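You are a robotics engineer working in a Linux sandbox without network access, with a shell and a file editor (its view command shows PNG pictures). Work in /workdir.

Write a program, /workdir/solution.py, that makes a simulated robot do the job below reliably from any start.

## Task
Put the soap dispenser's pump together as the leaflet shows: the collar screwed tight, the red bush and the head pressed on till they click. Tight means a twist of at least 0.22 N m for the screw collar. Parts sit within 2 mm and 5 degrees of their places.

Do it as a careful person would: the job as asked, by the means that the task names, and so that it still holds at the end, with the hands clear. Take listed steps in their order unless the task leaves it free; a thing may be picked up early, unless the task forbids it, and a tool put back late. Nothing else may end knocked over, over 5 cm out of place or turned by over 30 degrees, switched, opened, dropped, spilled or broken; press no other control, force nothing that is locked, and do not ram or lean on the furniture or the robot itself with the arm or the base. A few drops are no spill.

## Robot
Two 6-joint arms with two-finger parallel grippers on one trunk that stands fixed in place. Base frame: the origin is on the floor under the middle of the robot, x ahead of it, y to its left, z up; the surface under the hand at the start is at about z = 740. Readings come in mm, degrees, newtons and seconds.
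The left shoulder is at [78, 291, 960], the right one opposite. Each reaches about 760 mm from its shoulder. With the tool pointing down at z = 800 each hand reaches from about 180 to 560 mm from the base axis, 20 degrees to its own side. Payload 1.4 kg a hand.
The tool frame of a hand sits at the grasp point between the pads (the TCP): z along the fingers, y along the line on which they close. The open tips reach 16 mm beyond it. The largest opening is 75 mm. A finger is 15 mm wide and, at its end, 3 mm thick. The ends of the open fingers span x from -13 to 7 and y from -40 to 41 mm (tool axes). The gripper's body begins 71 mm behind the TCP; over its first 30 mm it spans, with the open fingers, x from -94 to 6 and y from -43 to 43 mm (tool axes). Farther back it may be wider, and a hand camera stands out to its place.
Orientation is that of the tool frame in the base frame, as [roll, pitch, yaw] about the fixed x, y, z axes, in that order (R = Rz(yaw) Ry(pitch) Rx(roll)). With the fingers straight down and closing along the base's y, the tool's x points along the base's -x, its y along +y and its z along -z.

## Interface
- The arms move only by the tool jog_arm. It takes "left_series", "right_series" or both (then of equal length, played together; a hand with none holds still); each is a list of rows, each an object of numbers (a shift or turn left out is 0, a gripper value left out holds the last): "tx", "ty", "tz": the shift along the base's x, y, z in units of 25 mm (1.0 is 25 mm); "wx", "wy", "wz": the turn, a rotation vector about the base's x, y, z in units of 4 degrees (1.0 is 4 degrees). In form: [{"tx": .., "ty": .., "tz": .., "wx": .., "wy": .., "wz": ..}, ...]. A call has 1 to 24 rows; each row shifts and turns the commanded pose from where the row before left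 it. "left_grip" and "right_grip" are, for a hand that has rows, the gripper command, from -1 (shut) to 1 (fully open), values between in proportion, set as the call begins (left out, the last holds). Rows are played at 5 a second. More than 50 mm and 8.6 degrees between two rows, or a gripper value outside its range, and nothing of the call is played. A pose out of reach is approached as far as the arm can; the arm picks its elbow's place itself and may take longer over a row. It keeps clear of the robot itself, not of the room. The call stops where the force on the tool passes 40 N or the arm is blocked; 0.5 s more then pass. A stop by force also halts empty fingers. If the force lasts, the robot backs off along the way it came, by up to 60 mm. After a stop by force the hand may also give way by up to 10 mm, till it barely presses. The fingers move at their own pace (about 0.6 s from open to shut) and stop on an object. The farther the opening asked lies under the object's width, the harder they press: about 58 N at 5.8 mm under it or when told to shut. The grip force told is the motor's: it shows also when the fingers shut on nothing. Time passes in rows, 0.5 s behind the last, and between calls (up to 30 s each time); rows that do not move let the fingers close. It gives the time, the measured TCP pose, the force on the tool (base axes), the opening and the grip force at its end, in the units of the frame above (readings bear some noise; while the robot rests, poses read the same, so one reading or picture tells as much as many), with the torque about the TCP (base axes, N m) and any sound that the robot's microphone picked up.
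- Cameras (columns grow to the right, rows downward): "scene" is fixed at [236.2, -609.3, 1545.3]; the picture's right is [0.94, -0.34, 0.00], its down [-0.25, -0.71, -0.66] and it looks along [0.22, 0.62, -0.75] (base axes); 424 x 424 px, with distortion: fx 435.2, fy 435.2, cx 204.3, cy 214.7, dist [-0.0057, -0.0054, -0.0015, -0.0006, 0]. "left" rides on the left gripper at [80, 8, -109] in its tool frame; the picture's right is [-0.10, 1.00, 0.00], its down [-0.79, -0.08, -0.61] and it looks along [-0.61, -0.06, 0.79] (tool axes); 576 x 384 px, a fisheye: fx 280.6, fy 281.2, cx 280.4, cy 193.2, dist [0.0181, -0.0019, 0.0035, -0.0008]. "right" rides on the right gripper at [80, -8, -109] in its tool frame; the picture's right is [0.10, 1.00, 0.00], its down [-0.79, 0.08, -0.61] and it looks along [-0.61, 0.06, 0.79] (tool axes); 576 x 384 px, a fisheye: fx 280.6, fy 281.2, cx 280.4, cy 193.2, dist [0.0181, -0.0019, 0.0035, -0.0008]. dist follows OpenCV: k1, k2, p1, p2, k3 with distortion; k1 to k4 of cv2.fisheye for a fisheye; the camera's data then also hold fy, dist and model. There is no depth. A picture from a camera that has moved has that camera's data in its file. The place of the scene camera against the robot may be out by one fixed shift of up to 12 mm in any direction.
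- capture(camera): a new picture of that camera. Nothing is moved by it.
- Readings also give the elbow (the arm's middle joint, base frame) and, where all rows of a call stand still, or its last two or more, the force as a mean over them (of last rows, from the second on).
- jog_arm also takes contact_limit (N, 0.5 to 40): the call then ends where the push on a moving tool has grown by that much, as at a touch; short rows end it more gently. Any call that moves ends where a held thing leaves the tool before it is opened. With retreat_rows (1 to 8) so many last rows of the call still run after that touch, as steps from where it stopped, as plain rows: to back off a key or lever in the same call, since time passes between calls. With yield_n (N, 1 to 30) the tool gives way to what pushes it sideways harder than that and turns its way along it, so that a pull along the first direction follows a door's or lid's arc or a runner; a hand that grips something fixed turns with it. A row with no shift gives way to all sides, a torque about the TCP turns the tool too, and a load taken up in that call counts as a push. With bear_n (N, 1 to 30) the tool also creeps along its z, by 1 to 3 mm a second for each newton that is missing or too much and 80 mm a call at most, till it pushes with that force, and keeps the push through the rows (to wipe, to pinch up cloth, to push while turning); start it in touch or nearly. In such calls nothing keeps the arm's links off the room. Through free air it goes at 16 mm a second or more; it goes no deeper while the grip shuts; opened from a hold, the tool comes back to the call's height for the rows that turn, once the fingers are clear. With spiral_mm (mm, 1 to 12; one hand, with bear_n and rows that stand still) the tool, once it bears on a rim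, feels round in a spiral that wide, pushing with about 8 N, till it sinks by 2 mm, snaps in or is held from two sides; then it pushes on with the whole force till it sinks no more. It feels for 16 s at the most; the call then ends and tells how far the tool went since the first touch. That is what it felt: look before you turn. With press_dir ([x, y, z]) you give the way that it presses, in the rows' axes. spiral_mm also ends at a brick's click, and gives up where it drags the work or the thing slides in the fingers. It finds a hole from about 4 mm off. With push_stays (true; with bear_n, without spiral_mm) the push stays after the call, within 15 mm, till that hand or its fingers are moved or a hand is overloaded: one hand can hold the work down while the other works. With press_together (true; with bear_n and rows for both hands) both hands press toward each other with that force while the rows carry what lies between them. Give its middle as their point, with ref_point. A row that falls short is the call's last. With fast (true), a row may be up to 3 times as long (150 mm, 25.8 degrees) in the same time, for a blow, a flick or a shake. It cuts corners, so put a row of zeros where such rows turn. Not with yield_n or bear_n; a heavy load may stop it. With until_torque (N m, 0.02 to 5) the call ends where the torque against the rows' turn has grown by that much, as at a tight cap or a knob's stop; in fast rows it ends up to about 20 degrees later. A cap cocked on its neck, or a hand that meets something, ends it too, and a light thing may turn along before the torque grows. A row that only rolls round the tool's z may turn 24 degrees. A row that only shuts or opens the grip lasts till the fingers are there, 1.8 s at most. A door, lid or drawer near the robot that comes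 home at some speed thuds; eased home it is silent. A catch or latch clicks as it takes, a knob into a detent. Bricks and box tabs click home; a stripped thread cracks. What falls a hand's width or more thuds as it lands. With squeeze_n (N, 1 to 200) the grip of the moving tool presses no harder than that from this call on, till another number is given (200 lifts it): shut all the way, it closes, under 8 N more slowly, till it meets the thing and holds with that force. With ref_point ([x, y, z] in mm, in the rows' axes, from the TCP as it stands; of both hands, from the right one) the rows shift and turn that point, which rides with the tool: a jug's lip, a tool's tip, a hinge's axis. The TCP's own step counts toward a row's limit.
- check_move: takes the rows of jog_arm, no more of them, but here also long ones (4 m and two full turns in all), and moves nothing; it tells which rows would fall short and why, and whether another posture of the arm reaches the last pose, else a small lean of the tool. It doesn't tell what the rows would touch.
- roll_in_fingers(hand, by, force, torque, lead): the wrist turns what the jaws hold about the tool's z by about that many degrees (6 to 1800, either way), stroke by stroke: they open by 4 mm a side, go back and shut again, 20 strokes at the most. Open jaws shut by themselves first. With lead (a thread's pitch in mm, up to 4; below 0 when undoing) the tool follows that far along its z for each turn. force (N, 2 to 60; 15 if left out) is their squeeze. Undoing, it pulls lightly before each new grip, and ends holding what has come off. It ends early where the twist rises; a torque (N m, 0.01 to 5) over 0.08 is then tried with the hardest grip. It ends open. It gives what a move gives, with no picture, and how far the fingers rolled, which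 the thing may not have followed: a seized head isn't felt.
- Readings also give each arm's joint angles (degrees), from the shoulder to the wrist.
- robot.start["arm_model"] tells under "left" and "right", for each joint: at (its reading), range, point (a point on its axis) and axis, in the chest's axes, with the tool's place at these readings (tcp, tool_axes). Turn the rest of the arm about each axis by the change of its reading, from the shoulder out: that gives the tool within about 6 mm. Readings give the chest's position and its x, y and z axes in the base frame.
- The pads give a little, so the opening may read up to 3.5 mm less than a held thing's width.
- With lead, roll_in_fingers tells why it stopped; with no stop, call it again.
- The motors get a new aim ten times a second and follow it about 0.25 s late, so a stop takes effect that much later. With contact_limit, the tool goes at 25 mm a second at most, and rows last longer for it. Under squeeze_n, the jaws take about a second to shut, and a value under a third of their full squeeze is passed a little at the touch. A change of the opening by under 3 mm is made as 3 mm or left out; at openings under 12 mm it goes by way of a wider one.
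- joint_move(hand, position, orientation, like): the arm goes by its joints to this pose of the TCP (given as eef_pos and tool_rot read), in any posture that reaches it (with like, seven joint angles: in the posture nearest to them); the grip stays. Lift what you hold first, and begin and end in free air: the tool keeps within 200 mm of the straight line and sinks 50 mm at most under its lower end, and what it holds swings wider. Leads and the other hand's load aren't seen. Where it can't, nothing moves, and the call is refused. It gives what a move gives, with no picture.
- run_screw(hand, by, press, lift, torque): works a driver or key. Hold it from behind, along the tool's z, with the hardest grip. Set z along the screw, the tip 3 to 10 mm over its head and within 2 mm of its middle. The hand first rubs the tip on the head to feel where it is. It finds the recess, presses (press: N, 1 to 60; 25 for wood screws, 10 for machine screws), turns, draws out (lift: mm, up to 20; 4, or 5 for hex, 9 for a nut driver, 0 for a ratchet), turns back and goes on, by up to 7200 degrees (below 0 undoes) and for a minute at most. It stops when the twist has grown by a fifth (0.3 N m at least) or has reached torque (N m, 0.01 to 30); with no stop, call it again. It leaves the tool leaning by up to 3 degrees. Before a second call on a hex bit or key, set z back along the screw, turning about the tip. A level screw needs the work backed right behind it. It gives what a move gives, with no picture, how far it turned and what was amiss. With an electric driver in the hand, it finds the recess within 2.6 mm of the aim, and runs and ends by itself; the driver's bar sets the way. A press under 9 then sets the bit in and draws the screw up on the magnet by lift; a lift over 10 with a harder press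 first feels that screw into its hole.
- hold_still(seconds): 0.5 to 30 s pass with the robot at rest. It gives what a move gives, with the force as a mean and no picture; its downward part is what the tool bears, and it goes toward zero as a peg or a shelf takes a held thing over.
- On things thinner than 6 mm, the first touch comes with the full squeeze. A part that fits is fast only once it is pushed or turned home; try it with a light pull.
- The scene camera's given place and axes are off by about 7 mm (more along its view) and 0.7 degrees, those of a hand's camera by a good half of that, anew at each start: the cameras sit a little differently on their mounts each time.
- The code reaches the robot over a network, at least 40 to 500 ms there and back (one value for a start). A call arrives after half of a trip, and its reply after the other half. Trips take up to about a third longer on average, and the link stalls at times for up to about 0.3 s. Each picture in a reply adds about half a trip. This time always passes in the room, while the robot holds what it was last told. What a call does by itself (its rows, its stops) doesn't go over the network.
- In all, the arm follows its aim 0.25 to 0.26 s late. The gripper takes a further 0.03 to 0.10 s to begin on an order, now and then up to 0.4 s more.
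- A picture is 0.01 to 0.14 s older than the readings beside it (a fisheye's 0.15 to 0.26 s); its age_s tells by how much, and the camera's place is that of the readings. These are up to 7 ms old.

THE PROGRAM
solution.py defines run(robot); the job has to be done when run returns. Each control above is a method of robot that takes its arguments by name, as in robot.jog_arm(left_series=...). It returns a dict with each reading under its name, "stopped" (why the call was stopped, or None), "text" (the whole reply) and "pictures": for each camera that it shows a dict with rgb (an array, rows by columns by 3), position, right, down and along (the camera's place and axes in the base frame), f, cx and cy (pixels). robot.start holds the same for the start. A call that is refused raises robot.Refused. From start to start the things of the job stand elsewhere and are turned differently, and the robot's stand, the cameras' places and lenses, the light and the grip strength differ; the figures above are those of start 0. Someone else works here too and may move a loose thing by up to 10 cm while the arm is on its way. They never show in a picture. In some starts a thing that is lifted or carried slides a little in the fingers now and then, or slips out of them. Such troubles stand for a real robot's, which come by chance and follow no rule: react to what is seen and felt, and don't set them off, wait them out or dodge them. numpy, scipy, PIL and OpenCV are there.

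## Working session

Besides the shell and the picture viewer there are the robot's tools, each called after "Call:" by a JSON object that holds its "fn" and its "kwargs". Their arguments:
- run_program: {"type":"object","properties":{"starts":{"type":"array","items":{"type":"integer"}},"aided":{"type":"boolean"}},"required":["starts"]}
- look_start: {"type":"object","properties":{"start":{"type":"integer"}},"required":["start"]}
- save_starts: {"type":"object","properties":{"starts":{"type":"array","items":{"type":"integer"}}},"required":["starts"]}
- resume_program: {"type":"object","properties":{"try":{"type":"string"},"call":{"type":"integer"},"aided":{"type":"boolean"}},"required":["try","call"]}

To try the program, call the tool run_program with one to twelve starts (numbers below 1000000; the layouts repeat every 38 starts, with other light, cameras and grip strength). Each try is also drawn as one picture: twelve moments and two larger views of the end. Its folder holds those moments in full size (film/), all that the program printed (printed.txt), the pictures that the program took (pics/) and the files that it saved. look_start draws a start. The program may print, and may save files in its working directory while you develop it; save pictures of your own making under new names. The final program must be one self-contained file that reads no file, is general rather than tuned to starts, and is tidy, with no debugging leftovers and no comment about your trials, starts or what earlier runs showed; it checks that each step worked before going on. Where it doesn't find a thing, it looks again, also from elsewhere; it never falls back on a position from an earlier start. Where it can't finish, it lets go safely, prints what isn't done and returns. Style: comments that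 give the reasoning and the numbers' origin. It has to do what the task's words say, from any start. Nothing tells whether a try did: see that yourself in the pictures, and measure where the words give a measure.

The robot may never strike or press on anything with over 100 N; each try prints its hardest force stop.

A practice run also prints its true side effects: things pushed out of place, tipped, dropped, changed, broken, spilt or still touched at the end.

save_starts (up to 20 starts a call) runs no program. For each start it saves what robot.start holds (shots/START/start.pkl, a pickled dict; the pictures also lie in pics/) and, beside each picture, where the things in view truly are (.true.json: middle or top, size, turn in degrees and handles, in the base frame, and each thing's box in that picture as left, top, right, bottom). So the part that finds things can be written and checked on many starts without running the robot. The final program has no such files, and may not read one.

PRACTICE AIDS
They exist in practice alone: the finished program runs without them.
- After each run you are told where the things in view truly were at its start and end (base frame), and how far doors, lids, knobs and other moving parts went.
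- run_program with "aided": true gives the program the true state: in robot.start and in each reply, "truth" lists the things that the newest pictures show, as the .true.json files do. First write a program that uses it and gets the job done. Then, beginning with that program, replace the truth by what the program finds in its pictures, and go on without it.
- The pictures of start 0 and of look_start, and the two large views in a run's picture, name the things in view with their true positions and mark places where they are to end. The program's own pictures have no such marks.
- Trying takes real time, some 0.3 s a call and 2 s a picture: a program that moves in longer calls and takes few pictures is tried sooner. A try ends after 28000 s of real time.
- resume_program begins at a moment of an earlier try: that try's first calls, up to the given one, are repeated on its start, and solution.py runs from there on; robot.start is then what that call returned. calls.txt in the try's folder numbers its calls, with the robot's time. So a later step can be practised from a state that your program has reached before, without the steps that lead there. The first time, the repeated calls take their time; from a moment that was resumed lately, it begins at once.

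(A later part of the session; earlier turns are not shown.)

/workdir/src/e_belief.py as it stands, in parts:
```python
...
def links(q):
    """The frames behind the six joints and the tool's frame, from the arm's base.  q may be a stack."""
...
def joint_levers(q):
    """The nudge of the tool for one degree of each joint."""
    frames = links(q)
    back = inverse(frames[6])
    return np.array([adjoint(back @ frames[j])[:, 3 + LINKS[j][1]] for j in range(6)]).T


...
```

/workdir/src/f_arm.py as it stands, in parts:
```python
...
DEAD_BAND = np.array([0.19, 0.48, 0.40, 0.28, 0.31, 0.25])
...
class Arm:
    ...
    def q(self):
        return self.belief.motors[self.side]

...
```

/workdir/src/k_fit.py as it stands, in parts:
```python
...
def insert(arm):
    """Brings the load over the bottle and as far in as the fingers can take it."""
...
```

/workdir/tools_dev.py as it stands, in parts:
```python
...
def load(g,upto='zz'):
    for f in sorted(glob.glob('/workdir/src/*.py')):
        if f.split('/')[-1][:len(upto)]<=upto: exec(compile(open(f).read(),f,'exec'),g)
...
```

```bash
cd /workdir && python3 - <<'EOF'
import numpy as np
np.set_printoptions(suppress=True,linewidth=220,precision=2)
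L=[l.split() for l in open('runs/041_start4/forces.txt')]
prev={}
for i,l in enumerate(L[:330]):
    v=np.array(l[1:],float); aim,q,bias,f=v[:6],v[6:12],v[12:18],v[18:21]
    d=aim-q-bias
    if np.abs(d).max()>1.0 and l[0]=='right': print(i,l[0],'d',d,'moved',q-prev.get(l[0],q),'bias',bias,f)
    prev[l[0]]=q
EOF
sed -n '150,165p' runs/041_start4/calls.txt | cut -c1-260
```

```text
0 right d [-0.79 -0.65  0.72 -0.5  -0.8  -1.03] moved [0. 0. 0. 0. 0. 0.] bias [0. 0. 0. 0. 0. 0.] [1.3 0.2 1.7]
11 right d [ 0.38 -0.18 -1.51  0.41  0.56  0.57] moved [26.16 -3.61 -0.84 -4.05 19.69 74.73] bias [-0.23  0.01  0.05 -0.06 -0.11 -0.32] [-0.4  0.3 -0.5]
14 right d [ 0.37  0.99 -1.96  0.58 -0.34  0.07] moved [ -8.48  39.51 -22.64 -16.61  -6.81 -51.29] bias [-0.21  0.16 -0.1   0.02 -0.04 -0.21] [-4.4 -1.5 -1. ]
28 right d [ 0.   -2.1  -0.99 -0.91  0.17  0.01] moved [ 0.09 -0.05 -4.7   8.22 -0.06 -0.  ] bias [-0.01  0.19 -0.02 -0.05  0.   -0.06] [-0.9 -0.5 -4.1]
31 right d [-0.11 -0.71  1.   -0.57  0.05  0.05] moved [ 0.07 -0.31 -3.91  3.89  0.04 -0.06] bias [-0.01  0.19 -0.02 -0.05  0.   -0.06] [-0.4 -0.6 -4.2]
32 right d [ 0.49  0.69  1.6  -2.29  0.24  0.72] moved [ 17.51 -29.92  41.87 -15.09   2.2    3.14] bias [-0.01  0.19  0.13 -0.2   0.   -0.06] [ 2.3  2.2 -2.5]
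33 right d [ 0.19  2.72  0.3  -1.95 -0.08  0.64] moved [ 0.15  1.35  5.48 -7.1   0.03  0.09] bias [ 0.08  0.34  0.28 -0.35 -0.02  0.08] [ 1.1  0.3 -2.1]
34 right d [ 0.36  2.13  0.02 -1.99  0.01  0.6 ] moved [ 0.12  0.96 -0.02 -0.3  -0.01  0.09] bias [ 0.08  0.49  0.25 -0.5  -0.02  0.08] [-2.2 -2.5 -2.4]
35 right d [ 0.09  2.12  0.02 -1.76 -0.01  0.48] moved [-0.09  0.02 -0.02 -0.21  0.01  0.27] bias [ 0.14  0.67  0.26 -0.67 -0.02  0.2 ] [-1.2 -1.6 -2.3]
36 right d [ 0.2   2.02  0.07 -1.57 -0.3  -0.04] moved [ 0.22  0.1  -0.07 -0.19  0.3   0.04] bias [ 0.17  0.84  0.27 -0.85 -0.02  0.28] [-0.6 -2.  -1.7]
37 right d [ 0.12  2.02 -0.   -0.95 -0.03  0.44] moved [-0.12  0.05  0.   -0.54  0.03  0.32] bias [ 0.17  1.02  0.29 -1.02 -0.12  0.27] [-0.8 -1.4 -3. ]
38 right d [ 0.04  1.89 -0.03 -0.91 -0.19  0.  ] moved [-0.04  0.12  0.03 -0.06 -0.44 -0.  ] bias [ 0.21  1.19  0.29 -1.2  -0.13  0.34] [-0.1  0.7 -1. ]
39 right d [-0.02  1.66  0.02 -0.61 -0.05 -0.13] moved [ 0.02  0.22 -0.02 -0.33  0.05 -0.41] bias [ 0.23  1.37  0.28 -1.37 -0.09  0.34] [-1.2 -0.5 -1. ]
40 right d [ 0.01  1.28  0.01 -0.44 -0.04  0.12] moved [-0.01  0.38 -0.01 -0.16  0.04  0.29] bias [ 0.22  1.54  0.29 -1.49 -0.11  0.38] [-0.4 -0.8 -2.3]
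41 right d [ 0.06  1.14  0.03 -0.43 -0.03 -0.29] moved [-0.06  0.14 -0.03 -0.01  0.03 -0.17] bias [ 0.22  1.72  0.29 -1.55 -0.12  0.33] [-1.4 -0.6 -1.9]
42 right d [ 0.01  1.12 -0.11  0.19 -0.01  0.01] moved [-0.01 -0.01  0.11 -0.19  0.01 -0.01] bias [ 0.24  1.89  0.3  -1.6  -0.13  0.32] [-0.6  0.8 -1.4]
43 right d [ 0.03  1.08  0.02 -0.08  0.1   0.01] moved [-0.03  0.01 -0.02  0.08 -0.1  -0.01] bias [ 0.25  2.07  0.26 -1.53 -0.14  0.32] [-1.7 -0.3 -2.1]
44 right d [-0.04  1.45  0.47 -1.06 -0.13 -0.15] moved [ 0.02  0.33  1.12 -1.28  0.03  0.02] bias [ 0.26  2.24  0.27 -1.56 -0.1   0.33] [-1.7 -0.9  1.5]
45 right d [-0.06  1.43  0.48  0.86 -0.11 -0.1 ] moved [ 0.02  0.03 -0.   -1.92 -0.02 -0.04] bias [ 0.26  2.24  0.27 -1.56 -0.1   0.33] [-0.39 -0.57  1.35]
46 right d [-0.02 -0.15  0.45  2.08 -0.17  0.04] moved [ 0.13 -3.48 -5.73  6.26  0.26  0.02] bias [ 0.26  2.24  0.27 -1.56 -0.1   0.33] [ 0.5 -0.3 -1.6]
47 right d [ 1.13  1.39  1.07 -0.05  1.71  1.23] moved [ -3.02  22.77 -24.83  45.    -4.64 -38.8 ] bias [ 0.26  2.34  0.42 -1.41 -0.1   0.33] [-2.5 -2.8  0.2]
48 right d [1.   1.27 0.91 0.13 1.57 1.09] moved [-0.02 -0.02  0.02 -0.08 -0.01 -0.01] bias [ 0.41  2.49  0.57 -1.51  0.05  0.48] [-1.15 -0.82  0.13]
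49 right d [-0.71  0.14  1.91 -0.86 -1.83 -0.72] moved [  6.86  -6.94  12.46 -13.49   4.53  66.4 ] bias [ 0.41  2.49  0.57 -1.51  0.05  0.48] [ 0.6  1.6 -0.9]
50 right d [ 0.15  1.69 -3.09  3.52  1.79 -1.08] moved [-43.3   34.05 -39.51 -13.38 -18.62 -61.13] bias [ 0.26  2.64  0.72 -1.66 -0.1   0.33] [-4.9  0.1  0.4]
51 right d [-1.14  1.41 -2.58  3.48 -1.79 -0.08] moved [ 1.76  1.8  -3.42  1.61 27.96 54.84] bias [ 0.36  2.79  0.57 -1.51  0.05  0.18] [-4.1 -0.8 -0.3]
52 right d [-1.02  0.87 -1.79  2.87 -1.73 -0.25] moved [ 0.03  0.39 -0.65  0.46  0.1   0.27] bias [ 0.21  2.94  0.42 -1.36 -0.1   0.08] [-4.2  -1.12  0.54]
53 right d [-1.14 -0.16 -1.62  2.97 -1.35 -1.05] moved [ -1.71  -2.66   3.28   7.93  -8.73 -10.16] bias [ 0.21  2.94  0.42 -1.36 -0.1   0.08] [ 3.6  0.7 -0.7]
54 right d [-1.08  2.04 -3.2   2.91 -1.44 -0.83] moved [-0.32  1.78 -0.36 -1.93  0.06 -0.37] bias [ 0.06  3.04  0.27 -1.21 -0.25 -0.07] [-5.  -0.8  0.7]
55 right d [-0.98  2.58 -4.21  3.44 -1.53 -0.87] moved [-0.25  1.75 -0.3  -1.52  0.04 -0.19] bias [-0.09  3.19  0.12 -1.06 -0.4  -0.22] [-3.6 -1.   1.3]
56 right d [-0.79  0.78 -2.35  3.29 -1.29 -0.74] moved [-0.27 -0.78  3.45 -4.57 -0.69 -1.57] bias [-0.24  3.34 -0.03 -0.91 -0.55 -0.37] [3.9 2.  1.4]
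57 right d [-0.39  0.08 -1.83  2.69  0.21  0.07] moved [ 0.39 -0.08  0.13 -0.06  1.52  1.64] bias [-0.41  3.52 -0.2  -0.74 -0.72 -0.54] [ 3.9  0.4 -0.5]
58 right d [-0.43  0.41 -2.41  3.12 -0.49 -0.58] moved [-0.85 -0.41  0.83 -0.88 -2.81 -3.05] bias [-0.55  3.54 -0.38 -0.56 -0.76 -0.6 ] [ 4.3  1.2 -0.1]
59 right d [-0.24  0.24 -2.13  2.98 -0.21  0.14] moved [ 0.24 -0.24  0.5  -0.44  1.55  1.52] bias [-0.63  3.69 -0.55 -0.39 -0.82 -0.72] [2.9 0.1 0.2]
60 right d [-0.09  2.09 -3.86  3.88 -0.02  0.21] moved [ 0.09  1.44 -4.09  4.8   0.02  1.9 ] bias [-0.72  3.77 -0.73 -0.21 -0.99 -0.76] [-3.1 -1.   1. ]
61 right d [-0.04  0.13 -1.44  2.03 -0.35 -0.49] moved [ 0.04 -0.13  1.44 -2.03 -0.82 -3.39] bias [-0.75  3.95 -0.9  -0.04 -1.   -0.77] [-3.  -0.4  2.1]
62 right d [ 0.03  0.1  -1.88  2.4  -0.01 -0.49] moved [-0.03 -0.1   0.18 -0.22  0.01 -0.62] bias [-0.76  3.99 -1.08  0.14 -1.01 -0.85] [ 5.2  0.1 -0.5]
63 right d [ 0.04 -0.02 -1.66  2.22 -0.   -0.41] moved [-0.04  0.02 -0.01 -0.01  0.   -0.07] bias [-0.75  4.03 -1.25  0.31 -1.02 -0.94] [ 2.8  1.3 -0.8]
64 right d [ 0.07  0.02 -1.67  2.18  0.09 -0.28] moved [-0.07 -0.02  0.01  0.04 -0.09 -0.12] bias [-0.74  4.02 -1.43  0.49 -1.02 -0.99] [ 1.8 -0.3 -0.4]
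65 right d [ 0.01  0.02 -1.69  2.22 -0.02  0.08] moved [-0.01 -0.02  0.03 -0.07  0.02 -0.7 ] bias [-0.71  4.03 -1.6   0.66 -0.99 -1.  ] [ 3.   0.5 -1.1]
66 right d [-0.1  -0.01 -1.26  1.53 -0.07  0.11] moved [ 0.11  0.03 -0.25  0.52  0.06 -0.15] bias [-0.71  4.04 -1.78  0.84 -0.99 -0.89] [ 0.86  0.09 -0.15]
67 right d [-0.06 -1.07 -1.    1.44  0.05  0.04] moved [ 0.03 -2.55 -1.59  4.16 -0.03  0.03] bias [-0.71  4.04 -1.78  0.84 -0.99 -0.89] [-0.8  0.2 -2.4]
69 right d [ 1.19 -1.48  2.53 -0.22  0.68  0.81] moved [ 36.69 -33.68  23.82   9.31  -3.04 -11.11] bias [-0.71  3.89 -1.93  0.99 -0.99 -0.89] [1.8 1.4 0.4]
70 right d [ 1.23 -0.82  3.6  -1.6   1.36  1.33] moved [ 0.13  0.    3.19 -3.56  0.18  0.02] bias [-0.56  3.74 -1.78  0.99 -0.84 -0.74] [1.3 1.5 0.5]
71 right d [ 1.16 -1.11  3.33 -1.49  1.34  1.39] moved [ 0.14  0.05  1.12 -0.76  0.03 -0.03] bias [-0.56  3.74 -1.78  0.99 -0.84 -0.74] [1.7 1.6 0.5]
72 right d [ 0.91 -0.15  2.53 -0.91  0.7   0.62] moved [ 0.2   0.73 -0.57  0.91 -0.7  -1.78] bias [-0.56  3.74 -1.78  0.99 -0.84 -0.74] [-0.6 -0.3 -0.5]
73 right d [ 0.49 -1.39  3.15 -1.27  0.58  0.11] moved [-0.49 -0.06  0.04 -0.75 -2.61 -2.5 ] bias [-0.38  3.56 -1.6   0.81 -0.67 -0.56] [1.7 2.7 0.3]
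74 right d [ 0.31 -0.76  2.36 -0.95  0.27 -0.12] moved [-0.31  0.02 -0.22  0.95 -0.27 -0.88] bias [-0.21  3.39 -1.43  0.64 -0.49 -0.44] [-1.8 -0.4 -0.8]
75 right d [ 0.51 -1.12  2.95 -0.73  0.73  0.84] moved [ 1.42 -0.88  1.06 -1.89  4.13  5.6 ] bias [-0.1   3.29 -1.25  0.46 -0.4  -0.39] [3.7 3.3 0.4]
76 right d [ 0.16 -0.67  2.47 -0.2  -0.22 -0.24] moved [-0.16  0.04 -0.06  0.2  -0.98 -1.31] bias [ 0.01  3.12 -1.08  0.3  -0.25 -0.22] [ 1.8  0.9 -0.6]
77 right d [ 0.17 -0.12  2.43 -0.52  0.24  0.14] moved [-0.17  0.12 -0.11  0.52 -0.24 -0.71] bias [ 0.07  3.05 -0.9   0.23 -0.22 -0.21] [-0.8 -0.2  0.7]
78 right d [ 0.    0.6   1.89 -0.01  0.01  0.38] moved [-0.    0.03  0.03  0.01 -0.01  0.29] bias [ 0.13  3.01 -0.73  0.06 -0.14 -0.08] [-1.  -0.2  0. ]
79 right d [-0.02  0.61  1.77  0.03 -0.    0.29] moved [ 0.02 -0.    0.11 -0.03  0.    0.06] bias [ 0.13  3.05 -0.55  0.06 -0.14 -0.03] [0.4 0.3 0.5]
80 right d [ 0.15  0.17  1.99 -0.59  0.14  0.13] moved [-0.15  0.45 -0.23  0.59 -0.14 -0.13] bias [ 0.12  3.09 -0.38  0.07 -0.14 -0.02] [-0.6 -0.8  0.8]
81 right d [ 0.01  0.01  1.47 -0.11  0.01  0.48] moved [-0.01 -0.01 -0.02  0.11 -0.01  0.24] bias [ 0.17  2.99 -0.2  -0.11 -0.09  0.03] [-1.7 -1.3  0. ]
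83 right d [ 0.12  0.26  1.14 -0.2  -0.16 -0.13] moved [-0.09  0.34 -0.57  0.12  0.17  0.1 ] bias [ 0.19  3.06  0.15 -0.19 -0.08  0.09] [-2.9 -1.4 -0.5]
84 right d [ 0.11  0.25  1.07 -0.36 -0.4  -0.09] moved [ 0.01  0.02  0.07  0.16  0.24 -0.04] bias [ 0.19  3.06  0.15 -0.19 -0.08  0.09] [ 0.8 -0.2  0.8]
85 right d [ 0.06  0.21  1.08  0.25 -0.5  -0.01] moved [ 0.05  0.04 -0.01 -0.61  0.1  -0.08] bias [ 0.19  3.06  0.15 -0.19 -0.08  0.09] [-0.2  0.5  0.5]
86 right d [ 0.36 -0.76  1.41 -0.2   0.37  0.65] moved [ 0.52 -2.83  2.46 -0.79  1.29  1.82] bias [ 0.19  3.06  0.15 -0.19 -0.08  0.09] [ 2.5  1.6 -0.1]
87 right d [ 0.14 -0.62  1.19 -0.11  0.03  0.45] moved [ 0.19 -0.08  1.03 -0.99 -0.    0.18] bias [ 0.19  3.06  0.15 -0.19 -0.08  0.09] [3.8 3.2 0. ]
88 right d [ 0.2  -0.74  1.29 -0.1   0.12  0.56] moved [-0.2   0.07 -0.08  0.1  -0.12  0.84] bias [ 0.19  3.06  0.15 -0.19 -0.08  0.09] [ 1.2  0.4 -1.1]
89 right d [ 0.07 -0.55  1.07  0.02 -0.01  0.62] moved [-0.07 -0.17  0.18 -0.02  0.01 -0.04] bias [ 0.26  2.97  0.32 -0.23 -0.04  0.2 ] [ 2.3  2.8 -1.5]
90 right d [-0.02 -0.18  1.17 -0.2  -0.01  0.22] moved [ 0.02  0.18 -0.08  0.2   0.01  0.79] bias [ 0.28  2.94  0.5  -0.22 -0.04  0.33] [ 0.7 -0.1  0.1]
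97 right d [-0.06 -1.48  0.83 -0.25 -0.04  0.04] moved [ 0.12 -0.2  -6.43  6.88 -0.03  0.02] bias [ 0.32  3.07  0.95 -0.37  0.04  0.39] [ 0.5  0.2 -2.1]
108 right d [ 1.9  -2.85  2.52 -1.96  3.58 -0.88] moved [-13.47 -43.57  53.36 -25.01 -59.53 -53.42] bias [ 0.32  3.07  1.1  -0.52  0.04  0.39] [1.5 1.1 0.8]
112 right d [ 0.56 -0.86  0.53 -0.8   1.37  1.03] moved [ 1.73 -2.    1.95 -1.16  2.8  -1.94] bias [ 0.32  3.07  1.1  -0.52  0.04  0.39] [ 1.7 -0.1  0.8]
130 right d [-1.35  0.25 -1.86  0.53 -1.07  2.4 ] moved [-45.91  63.77 -65.37  25.73  50.68  25.39] bias [ 0.43  2.96  1.14 -0.67  0.19  0.54] [-3.5  1.8  0.5]
131 right d [-1.76 -1.38  1.41 -2.31 -1.65  1.87] moved [-6.38  3.01 -5.53  3.84 10.14 53.21] bias [ 0.28  2.89  0.98 -0.59  0.04  0.69] [-3.7  1.1 -1.5]
134 right d [ 1.21 -2.69  2.23 -1.82  1.95 -0.04] moved [  4.17  -0.84   2.09  -1.96 -13.18 -51.24] bias [ 0.28  2.89  0.98 -0.59  0.04  0.69] [-1.7  0.7 -0.8]
135 right d [-0.22 -1.28  0.14  0.32 -0.21 -0.17] moved [-5.7  -0.13 -0.89 -1.09 11.79 53.29] bias [ 0.43  2.74  1.14 -0.74  0.19  0.75] [ 0.4 -0.6 -1.6]
136 right d [-0.22 -1.09  0.01  0.19 -0.51 -0.2 ] moved [ 0.01 -0.04 -0.03 -0.01  0.45  0.15] bias [ 0.42  2.59  1.28 -0.59  0.04  0.62] [ 0.36 -0.17 -0.63]
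137 right d [ 0.63 -1.24  1.14 -1.06  0.16 -0.33] moved [  2.84 -16.16  23.08 -11.32  -2.83 -16.92] bias [ 0.42  2.59  1.28 -0.59  0.04  0.62] [ 3.2 -2.1  0.6]
142 right d [ 0.09 -1.92  0.47  0.25  0.11 -0.01] moved [  0.03  -3.25 -10.57  14.45  -0.1    0.03] bias [ 0.58  2.63  1.33 -0.86  0.31  0.63] [ 0.   0.8 -1.7]
145 right d [ 1.23 -1.05  0.19 -0.06  0.73  0.64] moved [ 62.46  -2.61 -19.8   21.65  -3.2   -9.18] bias [ 0.58  2.48  1.48 -0.87  0.31  0.63] [1.9 1.6 0.6]
146 right d [ 1.5  -0.29 -0.57  0.03  1.19  1.14] moved [-0.24 -1.62  7.88 -5.96  0.21 -0.02] bias [ 0.73  2.33  1.63 -0.97  0.46  0.78] [3.6 2.7 1.5]
147 right d [ 1.61  0.5  -0.64 -0.2   1.18  1.09] moved [ 0.16  0.16  0.06 -0.28 -0.07  0.12] bias [ 0.73  2.33  1.63 -0.97  0.46  0.78] [-3.3 -2.8 -1.6]
148 right d [ 1.33 -0.02 -0.5  -0.    0.4   0.35] moved [ 0.01  0.02 -0.22  0.   -0.4  -1.43] bias [ 0.73  2.33  1.63 -0.97  0.46  0.78] [-2.4 -2.2 -1.2]
149 right d [ 1.18  0.04 -0.5   0.26  0.47  0.51] moved [ 0.06 -0.04  0.5  -0.26 -0.47 -0.51] bias [ 0.9   2.32  1.59 -0.97  0.6   0.96] [2.2 1.  1. ]
159 right d [ 0.32  0.94 -1.43  0.27  0.44  0.36] moved [-0.02  0.02 -0.24  0.22 -0.01 -0.01] bias [ 1.63  2.52  1.34 -0.93  1.03  1.43] [-1.9 -1.3 -1. ]
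161 right d [ 0.16  0.93 -1.23  0.17  0.11  0.36] moved [-0.16  0.02  0.44 -0.17 -0.11  0.69] bias [ 1.63  2.52  1.34 -0.93  1.03  1.43] [1.3 1.3 0.2]
171 right d [ 0.02  1.1  -0.31  0.2   0.04 -0.  ] moved [-0.02  0.5   0.31 -0.2  -0.04  0.  ] bias [ 1.78  2.88  0.42 -0.75  1.2   1.66] [-2.2 -2.1  0. ]
176 right d [ 0.73  0.01  0.66 -1.85  1.63  0.07] moved [ 15.14  23.15 -26.9   21.52   4.55 -50.49] bias [ 1.79  3.05  0.29 -0.65  1.22  1.66] [-1.6 -4.6 -0.8]
177 right d [ 0.59  0.15  0.52 -1.68  1.5   0.09] moved [-0.01 -0.   -0.01 -0.02 -0.02 -0.11] bias [ 1.94  2.91  0.44 -0.8   1.37  1.76] [-1.32 -2.45 -0.16]
178 right d [ 0.02 -3.95  5.45 -1.98  0.34  0.16] moved [-69.68 -54.08  44.26 -11.61  -2.39  41.18] bias [ 1.94  2.91  0.44 -0.8   1.37  1.76] [1.4 0.1 2.3]
187 right d [ 1.76 -0.23  1.37 -1.18  2.82 -0.05] moved [ 54.31 -23.97  50.18 -70.38  -3.71  10.14] bias [ 2.    2.76  0.59 -0.95  1.52  1.73] [ 2.2 -0.3  1. ]
195 right d [ 0.09 -2.76  3.55 -0.29  0.68  0.32] moved [-54.38  23.75 -49.08  69.25   3.99 -10.81] bias [ 2.15  2.83  0.74 -1.1   1.67  1.64] [-3.4 -0.1 -0.9]
198 right d [ 0.13 -3.37  4.28 -0.87  0.39  0.65] moved [ 0.35 -0.35  0.07  0.01  0.29  0.18] bias [ 2.23  2.69  0.89 -1.25  1.78  1.79] [ 1.1 -0.3 -0.6]
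206 right d [ 0.2  -2.76  3.69 -0.34 -0.11  0.55] moved [ 9.04  0.18 -5.68  7.54  2.84  8.9 ] bias [ 2.23  2.54  1.04 -1.4   1.8   1.91] [-1.8 -0.6 -2.4]
207 right d [-1.55 -2.06  4.86 -0.91 -0.9  -0.91] moved [-24.78   3.28   7.02   2.17   0.17   5.3 ] bias [ 2.24  2.38  1.19 -1.55  1.68  2.  ] [ 0.2 -1.   1.6]
208 right d [ 0.09 -5.27  7.92 -5.11  1.07 -0.21] moved [  1.62  25.02 -29.53   1.52 -21.08 -77.3 ] bias [ 2.09  2.23  1.34 -1.7   1.52  1.85] [-2.6  1.6 -1.8]
209 right d [-0.15 -2.18  2.82  0.25 -0.05  0.27] moved [26.79 -7.7   4.03 -8.83 21.71 75.44] bias [ 2.06  2.08  1.49 -1.85  1.68  1.86] [ 0.8  0.2 -0.2]
211 right d [-0.03 -1.07  2.62 -0.54 -1.27  0.14] moved [  9.22 -12.22  16.     8.65   2.5   19.39] bias [ 1.86  1.81  1.79 -1.58  1.56  1.86] [ 1.6 -0.2  0.1]
212 right d [ 0.34 -2.42  3.25 -0.69  0.19 -0.34] moved [-44.47 -19.68  21.22 -13.23  -5.43 -28.41] bias [ 1.79  1.66  1.94 -1.73  1.41  1.83] [ 2.3 -0.1  1.9]
220 right d [ 0.03 -1.46  1.91  0.64 -0.12  0.3 ] moved [ 9.52 -0.15 -4.95  6.86  4.95 16.54] bias [ 1.94  1.51  2.09 -1.86  1.56  1.8 ] [-0.2 -1.3 -0.9]
221 right d [-1.36 -0.66  3.28 -0.48 -1.58 -1.1 ] moved [-26.29   2.98   7.     2.6   -0.83   4.27] bias [ 1.89  1.36  2.24 -1.75  1.43  1.81] [-2.1  1.4 -0.8]
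222 right d [ 0.44 -3.59  6.09 -4.39  1.44 -0.26] moved [  3.03  23.54 -27.55  -2.14 -21.04 -75.49] bias [ 1.74  1.21  2.39 -1.9   1.28  1.66] [-1.8  1.4 -1.9]
223 right d [-0.34 -1.46  2.25  0.22 -0.19  0.21] moved [27.2  -5.29  0.74 -4.4  23.27 74.67] bias [ 1.82  1.06  2.54 -2.05  1.43  1.66] [2.7 0.3 1. ]
224 right d [-0.12  0.98 -0.56  1.44 -0.52 -0.33] moved [ 21.79   9.97 -11.34   1.1   -1.06  -2.87] bias [ 1.67  0.91  2.69 -1.9   1.28  1.65] [-3.5 -1.2 -2.5]
225 right d [-0.16 -0.01  0.83  0.13 -1.52 -0.15] moved [  8.55 -12.86  17.19   8.59   0.14  19.09] bias [ 1.57  1.06  2.64 -1.75  1.22  1.62] [2.3 0.1 1.7]
226 right d [ 1.01 -1.54  1.2   0.34  0.62  0.23] moved [-44.46 -19.06  20.96 -13.65  -5.85 -36.79] bias [ 1.47  1.2   2.77 -1.79  1.07  1.5 ] [2.1 0.8 1.5]
234 right d [ 1.24 -1.05  1.32  0.19  1.21  1.14] moved [ 9.43  0.3  -6.41  8.26  1.38  3.67] bias [ 1.62  1.05  2.92 -1.64  1.22  1.65] [-0.5  0.2 -1.4]
235 right d [-0.39 -0.63  2.02 -0.43 -0.19 -0.15] moved [-24.2    3.58   7.47   2.16   2.4    5.73] bias [ 1.77  1.05  3.07 -1.67  1.37  1.8 ] [-0.8  2.3 -0.6]
236 right d [ 0.46 -4.17  6.82 -5.75  1.32  0.03] moved [  1.49  26.19 -32.45   4.75 -21.69 -77.98] bias [ 1.71  0.9   3.22 -1.82  1.22  1.68] [-4.5  3.4 -2.4]
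237 right d [ 25.19 -10.85   9.94 -13.41  20.77  71.04] moved [ 1.86  1.19 -2.97  2.06  0.28  5.41] bias [ 1.79  0.75  3.37 -1.97  1.37  1.76] [-4.9  1.7 -2.7]
240 right d [-1.33 -0.69  0.08  0.22 -2.7  -0.64] moved [ 14.12 -32.09  35.5  -17.11  21.62  64.59] bias [ 1.79  0.75  3.37 -1.97  1.37  1.76] [ 1.5 -0.8  1.3]
248 right d [-1.6   0.12 -0.57  0.71 -2.93 -0.83] moved [ 9.39  0.94 -5.63  7.57  1.96  9.  ] bias [ 1.64  0.69  3.28 -1.82  1.22  1.61] [-1.7 -0.2 -0.9]
249 right d [-2.13 -0.13  0.91 -0.3  -3.65 -1.3 ] moved [-26.01   3.27   6.71   2.6    0.72   4.31] bias [ 1.49  0.58  3.23 -1.69  1.07  1.46] [-0.3  0.5  0.8]
251 right d [-0.96 -0.88 -0.98  0.49 -2.64 -0.29] moved [27.51 -3.56 -1.31 -3.66 23.21 75.99] bias [ 1.28  0.35  3.37 -1.69  1.01  1.32] [-1.  -0.8 -1.3]
252 right d [-0.32  1.04 -1.57  0.84 -2.89 -0.06] moved [ 21.36  10.52 -12.78   2.09  -1.15  -3.62] bias [ 1.13  0.23  3.22 -1.54  0.86  1.17] [-4.3 -1.5 -2.8]
253 right d [-0.48 -1.44  2.07 -1.54 -3.25 -0.17] moved [  9.49 -10.88  14.3    9.81   1.29  19.93] bias [ 0.98  0.38  3.07 -1.39  0.71  1.23] [1.1 1.9 2.6]
254 right d [-0.79 -0.28 -0.39  0.65 -2.76 -0.84] moved [-43.8  -22.19  24.31 -15.56  -3.84 -28.22] bias [ 0.83  0.23  3.22 -1.54  0.56  1.1 ] [ 2.9 -0.9  0.6]
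262 right d [ 0.01  0.18 -0.97  0.82 -2.13  0.45] moved [ 8.41  1.3  -5.72  8.01  4.   15.89] bias [ 0.68  0.29  3.07 -1.39  0.41  0.95] [-2.4  0.1 -2.2]
263 right d [-1.17 -0.63  1.58 -0.57 -2.91 -0.7 ] moved [-26.51   3.64   5.83   2.87  -1.5    4.03] bias [ 0.63  0.2   2.92 -1.24  0.26  1.01] [ 2.4 -0.8  1.4]
264 right d [ 1.13  1.2  -1.34  0.28  0.7   0.12] moved [  2.53  18.79 -21.82  -6.89 -21.64 -75.48] bias [ 0.48  0.05  3.07 -1.39  0.11  0.86] [-3.2  0.5 -1.4]
265 right d [-0.3  -0.16  0.7  -0.62 -1.91  0.25] moved [27.86 -1.8  -5.94  1.67 24.25 75.01] bias [ 0.63  0.2   2.92 -1.24  0.26  0.97] [-2.5 -0.5 -2.4]
266 right d [ 0.21  1.09 -1.38  0.26 -2.34 -0.11] moved [ 21.49  11.15 -11.26   0.89  -0.96  -3.04] bias [ 0.48  0.29  3.07 -1.39  0.11  0.98] [-3.3 -1.5 -2. ]
267 right d [ 0.08 -0.29  0.22 -1.11 -2.64  0.23] moved [  8.65 -12.47  16.97   8.65  -0.55  18.92] bias [ 0.49  0.45  2.92 -1.4  -0.04  1.02] [1.5 0.3 0.3]
268 right d [-0.11 -0.87  0.64  0.15 -1.53 -0.37] moved [-43.1  -20.02  20.91 -14.69  -4.83 -35.8 ] bias [ 0.45  0.5   2.86 -1.55 -0.19  1.01] [1.6 0.  1.1]
276 right d [ 0.18 -0.21  0.16  0.14 -1.07  0.14] moved [ 9.37  1.1  -5.8   8.11  1.51  4.08] bias [ 0.48  0.39  2.94 -1.42 -0.34  0.98] [-2.3 -0.1 -1.8]
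277 right d [-0.37  0.38  0.73 -0.16 -1.61  0.07] moved [-25.29   2.45   7.6    1.85   0.92   4.51] bias [ 0.47  0.24  3.08 -1.46 -0.34  0.94] [-0.4  0.5 -0.2]
278 right d [ 1.29  0.19  0.17 -0.33  1.69  0.38] moved [  0.69  22.84 -27.09  -0.4  -22.88 -78.12] bias [ 0.42  0.2   3.19 -1.59 -0.49  0.89] [-4.4  2.3 -3.5]
280 right d [-0.38  1.59 -2.33  1.13 -1.63 -0.61] moved [ 22.63  10.47 -11.56   1.06  -0.59  -2.2 ] bias [ 0.59  0.14  3.34 -1.62 -0.49  1.14] [-3.3 -1.8 -1.8]
281 right d [ 0.36  0.34 -0.68 -0.33 -1.41  0.52] moved [  9.1  -11.93  16.08   8.81   2.41  19.03] bias [ 0.44  0.29  3.19 -1.47 -0.64  1.03] [2.3 1.7 0.9]
282 right d [-0.36  0.19 -0.1  -0.39 -1.23 -0.88] moved [-43.88 -21.07  21.52 -13.29  -3.93 -23.  ] bias [ 0.49  0.44  3.04 -1.62 -0.79  1.11] [0.6 0.  1.4]
291 right d [-0.63  0.19  1.13 -0.34 -1.19 -0.55] moved [-26.74   2.92   7.27   1.56  -0.81   3.92] bias [ 0.29  0.49  3.04 -1.8  -1.09  0.86] [1.1 0.1 0.8]
292 right d [ 1.45  0.32 -0.66  0.71  2.04  0.37] moved [  1.81  21.17 -23.95  -5.1  -21.97 -76.74] bias [ 0.15  0.41  3.19 -1.95 -1.24  0.71] [-5.2  2.6 -3.2]
294 right d [-0.07  2.21 -3.25  1.64 -1.   -0.27] moved [ 22.22   9.31 -10.7    1.48  -0.76  -2.7 ] bias [ 0.29  0.23  3.05 -1.65 -1.24  0.92] [-1.6 -0.8 -1.6]
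295 right d [ 0.38 -0.35  0.62 -1.12 -1.07  0.4 ] moved [  8.55 -10.97  14.29  10.18   0.29  18.93] bias [ 0.21  0.38  2.9  -1.5  -1.39  0.91] [3.2 1.3 1.4]
296 right d [ 0.13 -0.65  1.27 -0.57 -0.3  -0.6 ] moved [-43.52 -20.57  21.02 -13.96  -4.27 -30.9 ] bias [ 0.27  0.42  2.96 -1.65 -1.54  0.96] [0.9 0.3 1. ]
305 right d [-0.94 -0.49  1.5  -0.51 -0.73 -0.66] moved [-27.59   2.65   7.73   1.4   -3.07   3.13] bias [ 0.26  0.22  3.26 -1.89 -1.69  0.83] [0.6 0.3 1. ]
306 right d [ 1.15  0.79 -1.4   1.18  2.31 -0.1 ] moved [  3.69  18.75 -20.94  -9.66 -20.21 -74.09] bias [ 0.11  0.07  3.41 -2.04 -1.81  0.68] [ 0.2 -0.1  0. ]
308 right d [ 0.29  1.24 -1.9   0.56 -0.59 -0.02] moved [ 21.69  10.67 -10.79   1.08  -0.95  -3.16] bias [ 0.2   0.16  3.41 -1.99 -1.81  0.72] [-2.5 -1.9 -1.7]
321 right d [-0.43 -0.2   1.19 -0.24  0.03 -0.05] moved [-25.36   3.22   6.99   2.53   0.47   4.77] bias [ 0.23  0.14  3.19 -1.78 -1.91  0.8 ] [-1.1  0.2 -0.4]
322 right d [ 1.84  1.01 -0.96  0.48  2.97  0.52] moved [  1.    20.6  -24.33  -3.39 -22.67 -77.18] bias [ 0.16 -0.01  3.34 -1.94 -1.91  0.71] [-2.8  2.  -0.7]
324 right d [ 0.12  2.03 -2.44  1.06 -0.14 -0.35] moved [ 21.96   9.96 -11.15   1.61  -1.09  -2.82] bias [ 0.28  0.16  3.25 -1.64 -1.8   0.85] [-3.1 -1.7 -2.7]
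325 right d [ 0.26 -0.51  0.73 -1.   -0.44  0.27] moved [  9.18 -10.82  14.77   9.49   1.85  19.2 ] bias [ 0.25  0.31  3.1  -1.49 -1.75  0.82] [1.9 2.  1.6]
150 278.4 s capture
151 280.1 s jog_arm
152 280.3 s capture
153 281.7 s jog_arm
154 282.9 s jog_arm
155 285.8 s jog_arm
156 287.6 s jog_arm
157 287.9 s capture
158 295.1 s jog_arm
159 296.6 s jog_arm
160 298.1 s jog_arm
161 299.6 s jog_arm
162 299.9 s capture
163 304.6 s jog_arm
164 306.0 s jog_arm
165 306.2 s capture
```

```bash
cd /workdir && ls runs/041_start4/pics | grep png | sed -n '80,84p;97,99p'; python3 - <<'EOF'
import cv2,glob,numpy as np
fs=sorted(glob.glob('/workdir/runs/041_start4/pics/*.png'))[3:]
ims=[]
for k in (79,95):
    im=cv2.imread(fs[k-1]); print(fs[k-1]); ims.append(im)
cv2.imwrite('/workdir/tmp/m.png',np.hstack(ims))
EOF
```

```text
1108_right.png
1111_right.png
1113_right.png
1115_right.png
1118_left.png
1146_left.png
1148_left.png
1150_left.png
/workdir/runs/041_start4/pics/1113_right.png
/workdir/runs/041_start4/pics/1148_left.png
```

View /workdir/tmp/m.png

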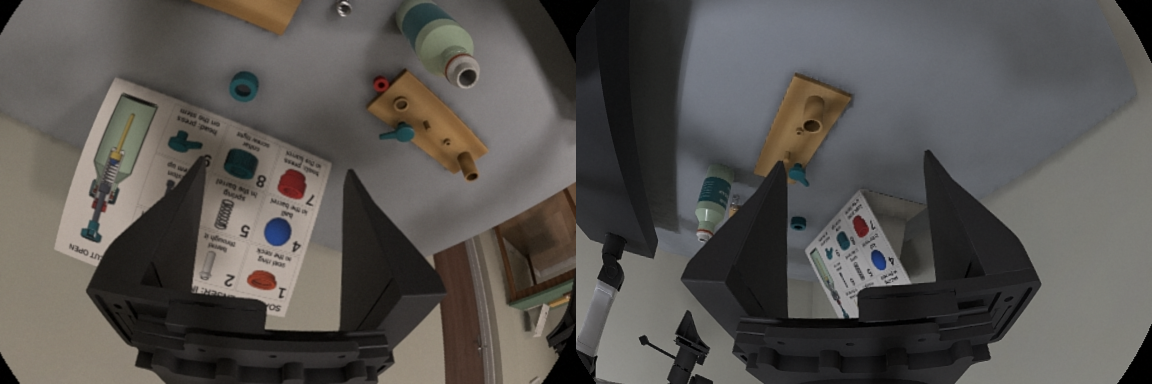

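```bash
cd /workdir && python3 - <<'EOF'
import numpy as np,glob
np.set_printoptions(suppress=True,linewidth=220,precision=2)
DB=np.array([0.19, 0.48, 0.40, 0.28, 0.31, 0.25])
for f,sides in [('runs/041_start8',('left','right')),('runs/041_start4',('left',))]+[(d,('left','right')) for d in sorted(glob.glob('runs/040_start*'))[:6]]:
  L=[l.split() for l in open(f+'/forces.txt')]
  for s in sides:
    V=np.array([l[1:] for l in L if l[0]==s],float); aim,q=V[:,:6],V[:,6:12]; mv=np.diff(q,axis=0,prepend=q[:1]); r=aim-q-np.sign(mv)*DB
    ok=np.abs(mv)>3
    print(f[5:],s[0],len(V),'mean',np.array([np.median(r[ok[:,j],j]) for j in range(6)]),'sd',np.array([1.48*np.median(np.abs(r[ok[:,j],j]-np.median(r[ok[:,j],j]))) for j in range(6)]),'last bias',V[-1,12:18])
EOF
python3 - <<'EOF'
import cv2,glob,numpy as np
ims=[cv2.imread(glob.glob('/workdir/runs/041_start4/pics/%d_*.png'%k)[0]) for k in (258,294)]
ims=[(255*(im/255)**.5).astype(np.uint8) for im in ims]
cv2.imwrite('/workdir/tmp/m.png',np.hstack(ims))
EOF
```

```text
041_start8 l 45 mean [ 0.06 -0.04  0.13 -0.14 -0.01  0.01] sd [0.16 0.3  0.28 0.33 0.15 0.27] last bias [ 0.    0.05 -0.02 -0.04 -0.05 -0.09]
041_start8 r 66 mean [ 0.05  0.04 -0.12 -0.14 -0.01 -0.02] sd [0.27 0.28 0.2  0.46 0.11 0.16] last bias [ 0.06 -0.03  0.13 -0.22  0.11 -0.03]
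041_start4 l 296 mean [ 0.33  0.08  0.25 -0.24  0.14  0.15] sd [0.36 0.39 0.61 0.43 0.18 0.31] last bias [ 0.48 -0.15  0.9  -0.71  0.33  0.2 ]
040_start15 l 16 mean [ 0.06  0.06 -0.25  0.25  0.02  0.11] sd [0.12 0.61 0.72 0.53 0.12 0.19] last bias [ 0.08  0.03 -0.32  0.08  0.03  0.2 ]
040_start15 r 15 mean [-0.03  0.08 -0.19  0.05  0.02  0.06] sd [0.14 0.21 0.19 0.1  0.18 0.27] last bias [ 0.06 -0.09 -0.12  0.06 -0.02  0.14]
040_start2 l 16 mean [ 0.11 -0.01 -0.05  0.02  0.07  0.15] sd [0.14 0.28 0.43 0.31 0.04 0.15] last bias [ 0.04 -0.04 -0.48  0.17  0.04  0.15]
040_start2 r 15 mean [-0.11 -0.04 -0.15  0.2   0.09 -0.06] sd [0.11 0.22 0.36 0.31 0.05 0.23] last bias [-0.1  -0.18 -0.06  0.05 -0.01 -0.12]
040_start26 l 16 mean [ 0.06 -0.27  0.23 -0.    0.09 -0.03] sd [0.21 0.14 0.43 0.32 0.34 0.26] last bias [ 0.04 -0.18  0.19 -0.31  0.01  0.1 ]
040_start26 r 15 mean [ 0.01 -0.02 -0.24  0.16  0.07  0.12] sd [0.09 0.41 0.26 0.18 0.19 0.33] last bias [ 0.01 -0.17 -0.23  0.12  0.08  0.09]
040_start29 l 18 mean [-0.01  0.03 -0.19  0.27  0.04 -0.07] sd [0.18 0.24 0.49 0.17 0.07 0.07] last bias [-0.03  0.16 -0.34  0.09  0.01 -0.05]
040_start29 r 13 mean [ 0.02 -0.1   0.06 -0.14 -0.03  0.  ] sd [0.18 0.07 0.18 0.29 0.12 0.17] last bias [ 0.02 -0.29  0.25 -0.2  -0.04 -0.  ]
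040_start32 l 18 mean [-0.01 -0.15  0.08 -0.15 -0.06 -0.07] sd [0.34 0.28 0.4  0.19 0.04 0.07] last bias [-0.16  0.29 -0.17 -0.12  0.06 -0.1 ]
040_start32 r 13 mean [-0.03  0.01 -0.06  0.18 -0.02  0.15] sd [0.17 0.46 0.52 0.33 0.21 0.23] last bias [-0.05 -0.21  0.2  -0.09  0.02 -0.01]
040_start33 l 16 mean [ 0.06  0.18 -0.06  0.1   0.1   0.02] sd [0.11 0.21 0.27 0.18 0.05 0.29] last bias [ 0.05 -0.06  0.1  -0.05  0.13  0.15]
040_start33 r 15 mean [-0.04  0.02 -0.17 -0.05  0.03 -0.09] sd [0.06 0.19 0.32 0.26 0.1  0.11] last bias [-0.02 -0.05 -0.1   0.04  0.1  -0.07]Traceback (most recent call last):
  File "<stdin>", line 2, in <module>
IndexError: list index out of range
```

View /workdir/tmp/m.png

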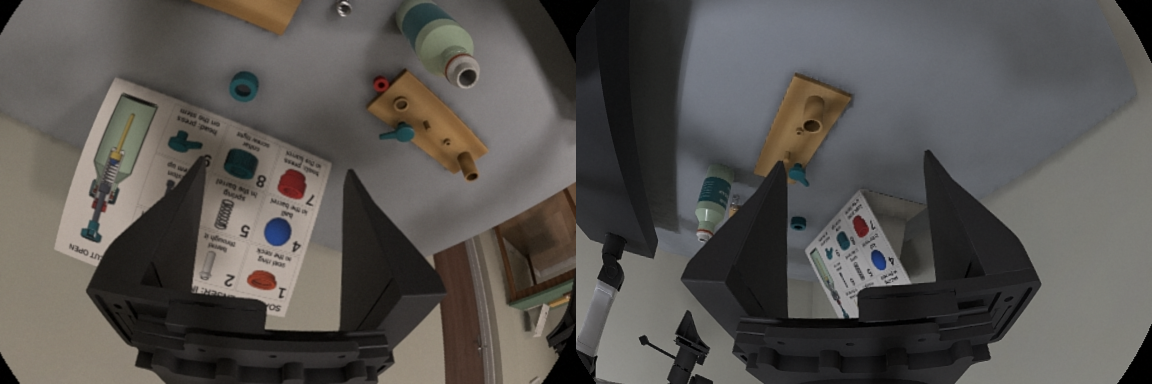

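```bash
cd /workdir && ls runs/041_start4/pics | grep png | sort -n | sed -n '78,100p' | tr '\n' ' '; grep "   !" runs/041_start4/log.txt | cut -c1-200 | head; cat > tmp/k1.py <<'EOF'
import sys; sys.path.insert(0,'/workdir')
import tools_dev; from tools_dev import *; tools_dev.load(globals(),'g')
for f,s in [('runs/041_start4','left'),('runs/041_start8','left'),('runs/041_start8','right')]:
    V=np.array([l.split()[1:] for l in open(f+'/forces.txt') if l.startswith(s)],float); aim,q=V[:,:6],V[:,6:12]; mv=np.diff(q,axis=0,prepend=q[:1]); r=q+np.sign(mv)*DEAD_BAND-aim
    ok=np.abs(mv)>2
    for a in range(0,len(V),40):
        A=[];y=[]
        for i in range(a,min(a+40,len(V))):
            J=np.kron(np.eye(2),links(aim[i])[6,:3,:3])@joint_levers(aim[i]); A+=list(np.linalg.inv(J)[ok[i]]); y+=list(r[i][ok[i]])
        if len(y)<15: continue
        A,y=np.array(A),np.array(y); x=np.linalg.lstsq(A,y,rcond=None)[0]; print(f[5:],s,a,x,'rms %.2f -> %.2f'%(y.std(),(y-A@x).std()),len(y))
EOF
python3 tmp/k1.py
```

```text
270_right.png 284_left.png 287_left.png 288_right.png 292_right.png 295_left.png 298_left.png 301_left.png 303_left.png 305_left.png 308_left.png 311_right.png 313_left.png 315_right.png 316_left.png 318_right.png 319_left.png 322_right.png 325_right.png 326_left.png 331_left.png 334_left.png 336_left.png    ! 367 jog_arm None | right hand out of reach, approached as far as the arm can: row 1 (row 1: joint 4 at its end (1 is at the shoulder); short by 6.0 mm and 2.0 degrees)
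041_start4 left 0 [-0.67  0.85 -0.6   0.21  0.04  0.12] rms 0.37 -> 0.32 78
041_start4 left 40 [-0.67 -0.25  0.3   0.07  0.12 -0.01] rms 0.31 -> 0.28 152
041_start4 left 80 [-0.89 -0.52  0.84  0.09 -0.06 -0.01] rms 0.35 -> 0.33 203
041_start4 left 120 [-0.01 -0.22  0.35  0.15 -0.07 -0.02] rms 0.35 -> 0.34 195
041_start4 left 160 [-0.47 -1.56  1.63  0.04 -0.08 -0.01] rms 0.40 -> 0.34 195
041_start4 left 200 [ 0.21 -2.69  3.13  0.11 -0.18 -0.04] rms 0.60 -> 0.34 199
041_start4 left 240 [ 0.8  -2.03  2.2   0.2  -0.15 -0.17] rms 0.59 -> 0.38 198
041_start4 left 280 [-0.45 -1.93  2.45  0.14 -0.1  -0.07] rms 0.50 -> 0.38 75
041_start8 left 0 [ 0.13 -0.38 -0.16  0.06  0.   -0.11] rms 0.27 -> 0.24 104
041_start8 right 0 [-1.13 -0.84 -0.11 -0.25  0.14  0.05] rms 0.44 -> 0.41 77
041_start8 right 40 [ 0.95 -2.39 -2.37 -0.72  0.15 -0.04] rms 0.38 -> 0.19 17
```

```bash
cd /workdir && cat runs/*/log.txt runs/*/printed.txt 2>/dev/null | grep "   ! " | sed 's/   ! [0-9]* //; s/[-0-9.]\+/N/g' | cut -c1-230 | sort | uniq -c | sort -rn | head -20; python3 - <<'EOF'
import cv2,glob,numpy as np
fs=sorted(glob.glob('/workdir/runs/041_start4/pics/*.png'),key=lambda f:int(f.split('/')[-1].split('_')[0]))[3:]
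print(fs[78],fs[94])
ims=[cv2.imread(fs[k]) for k in (78,94)]
ims=[(255*(im/255)**.5).astype(np.uint8) for im in ims]
cv2.imwrite('/workdir/tmp/m.png',np.hstack(ims))
EOF
```

```text
      3 jog_arm stopped in row N (right hand): it sank and bears again, or is held from two sides; the commanded pose is now the measured one | right joints allow a turn about the tool's z of: [N, N] / the right tool went since the first 
      2 jog_arm stopped in row N (right hand): the torque grew by the amount asked; the commanded pose is now the measured one | stopped in row N (right hand): the torque grew by the amount asked; the commanded pose is now the measured on
      2 jog_arm None | heard: snap
      2 hold_still None | 
      1 jog_arm stopped in row N (left hand): the held thing left the tool; the commanded pose is now the measured one | left joints allow a turn about the tool's z of: [N, N] / stopped in row N (left hand): the held thing left the tool; 
      1 jog_arm None | right hand out of reach, approached as far as the arm can: row N (row N: joint N at its end (N is at the shoulder); short by N mm and N degrees)
      1 jog_arm None | heard: thud
      1 check_move None | left hand would fall short: row N, N (row N: the arm would meet the robot's body; short by N mm and N degrees; no clear posture reaches the last pose from here)
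/workdir/runs/041_start4/pics/292_right.png /workdir/runs/041_start4/pics/331_left.png
```

View /workdir/tmp/m.png

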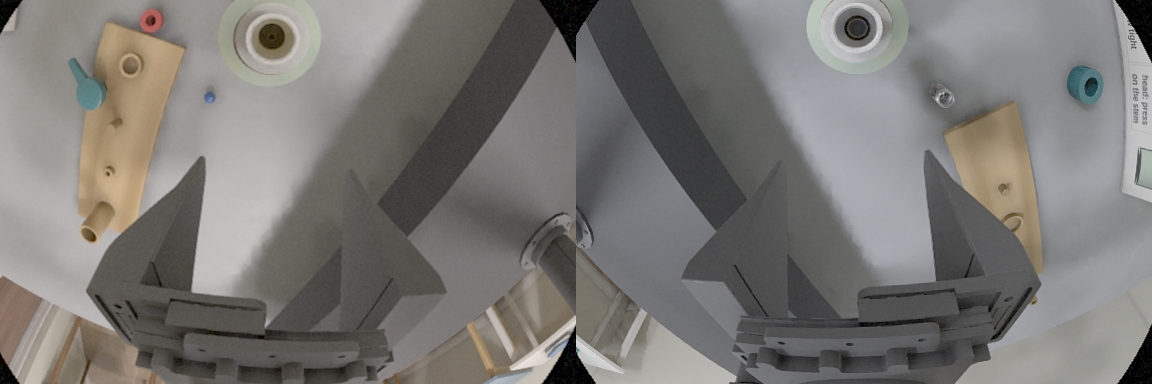

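```bash
cd /workdir && python3 - <<'EOF'
import cv2,glob,numpy as np
out=[]
for f,(x,y) in (('292_right',(272,37)),('331_left',(281,27))):
    im=cv2.imread('/workdir/runs/041_start4/pics/%s.png'%f); c=im[max(y-26,0):y+26,x-26:x+26]
    out.append(cv2.resize(np.clip(c.astype(float)*5,0,255).astype(np.uint8),(520,520),interpolation=cv2.INTER_CUBIC))
    Y,X=np.mgrid[:384,:576]; r=np.hypot(X-x,Y-y)
    print(f,[im[(r>=a)&(r<a+2)].mean(0)[::-1].round().tolist() for a in range(0,20,2)])
cv2.imwrite('/workdir/tmp/m.png',np.hstack(out))
EOF
```

```text
292_right [[5.0, 2.0, 0.0], [12.0, 8.0, 3.0], [14.0, 10.0, 2.0], [13.0, 8.0, 2.0], [13.0, 9.0, 2.0], [13.0, 9.0, 2.0], [32.0, 26.0, 13.0], [61.0, 52.0, 33.0], [68.0, 58.0, 38.0], [75.0, 65.0, 47.0]]
331_left [[11.0, 11.0, 12.0], [10.0, 10.0, 12.0], [9.0, 9.0, 10.0], [10.0, 9.0, 10.0], [18.0, 18.0, 17.0], [6.0, 6.0, 5.0], [24.0, 24.0, 23.0], [45.0, 44.0, 44.0], [47.0, 47.0, 48.0], [59.0, 59.0, 60.0]]
```

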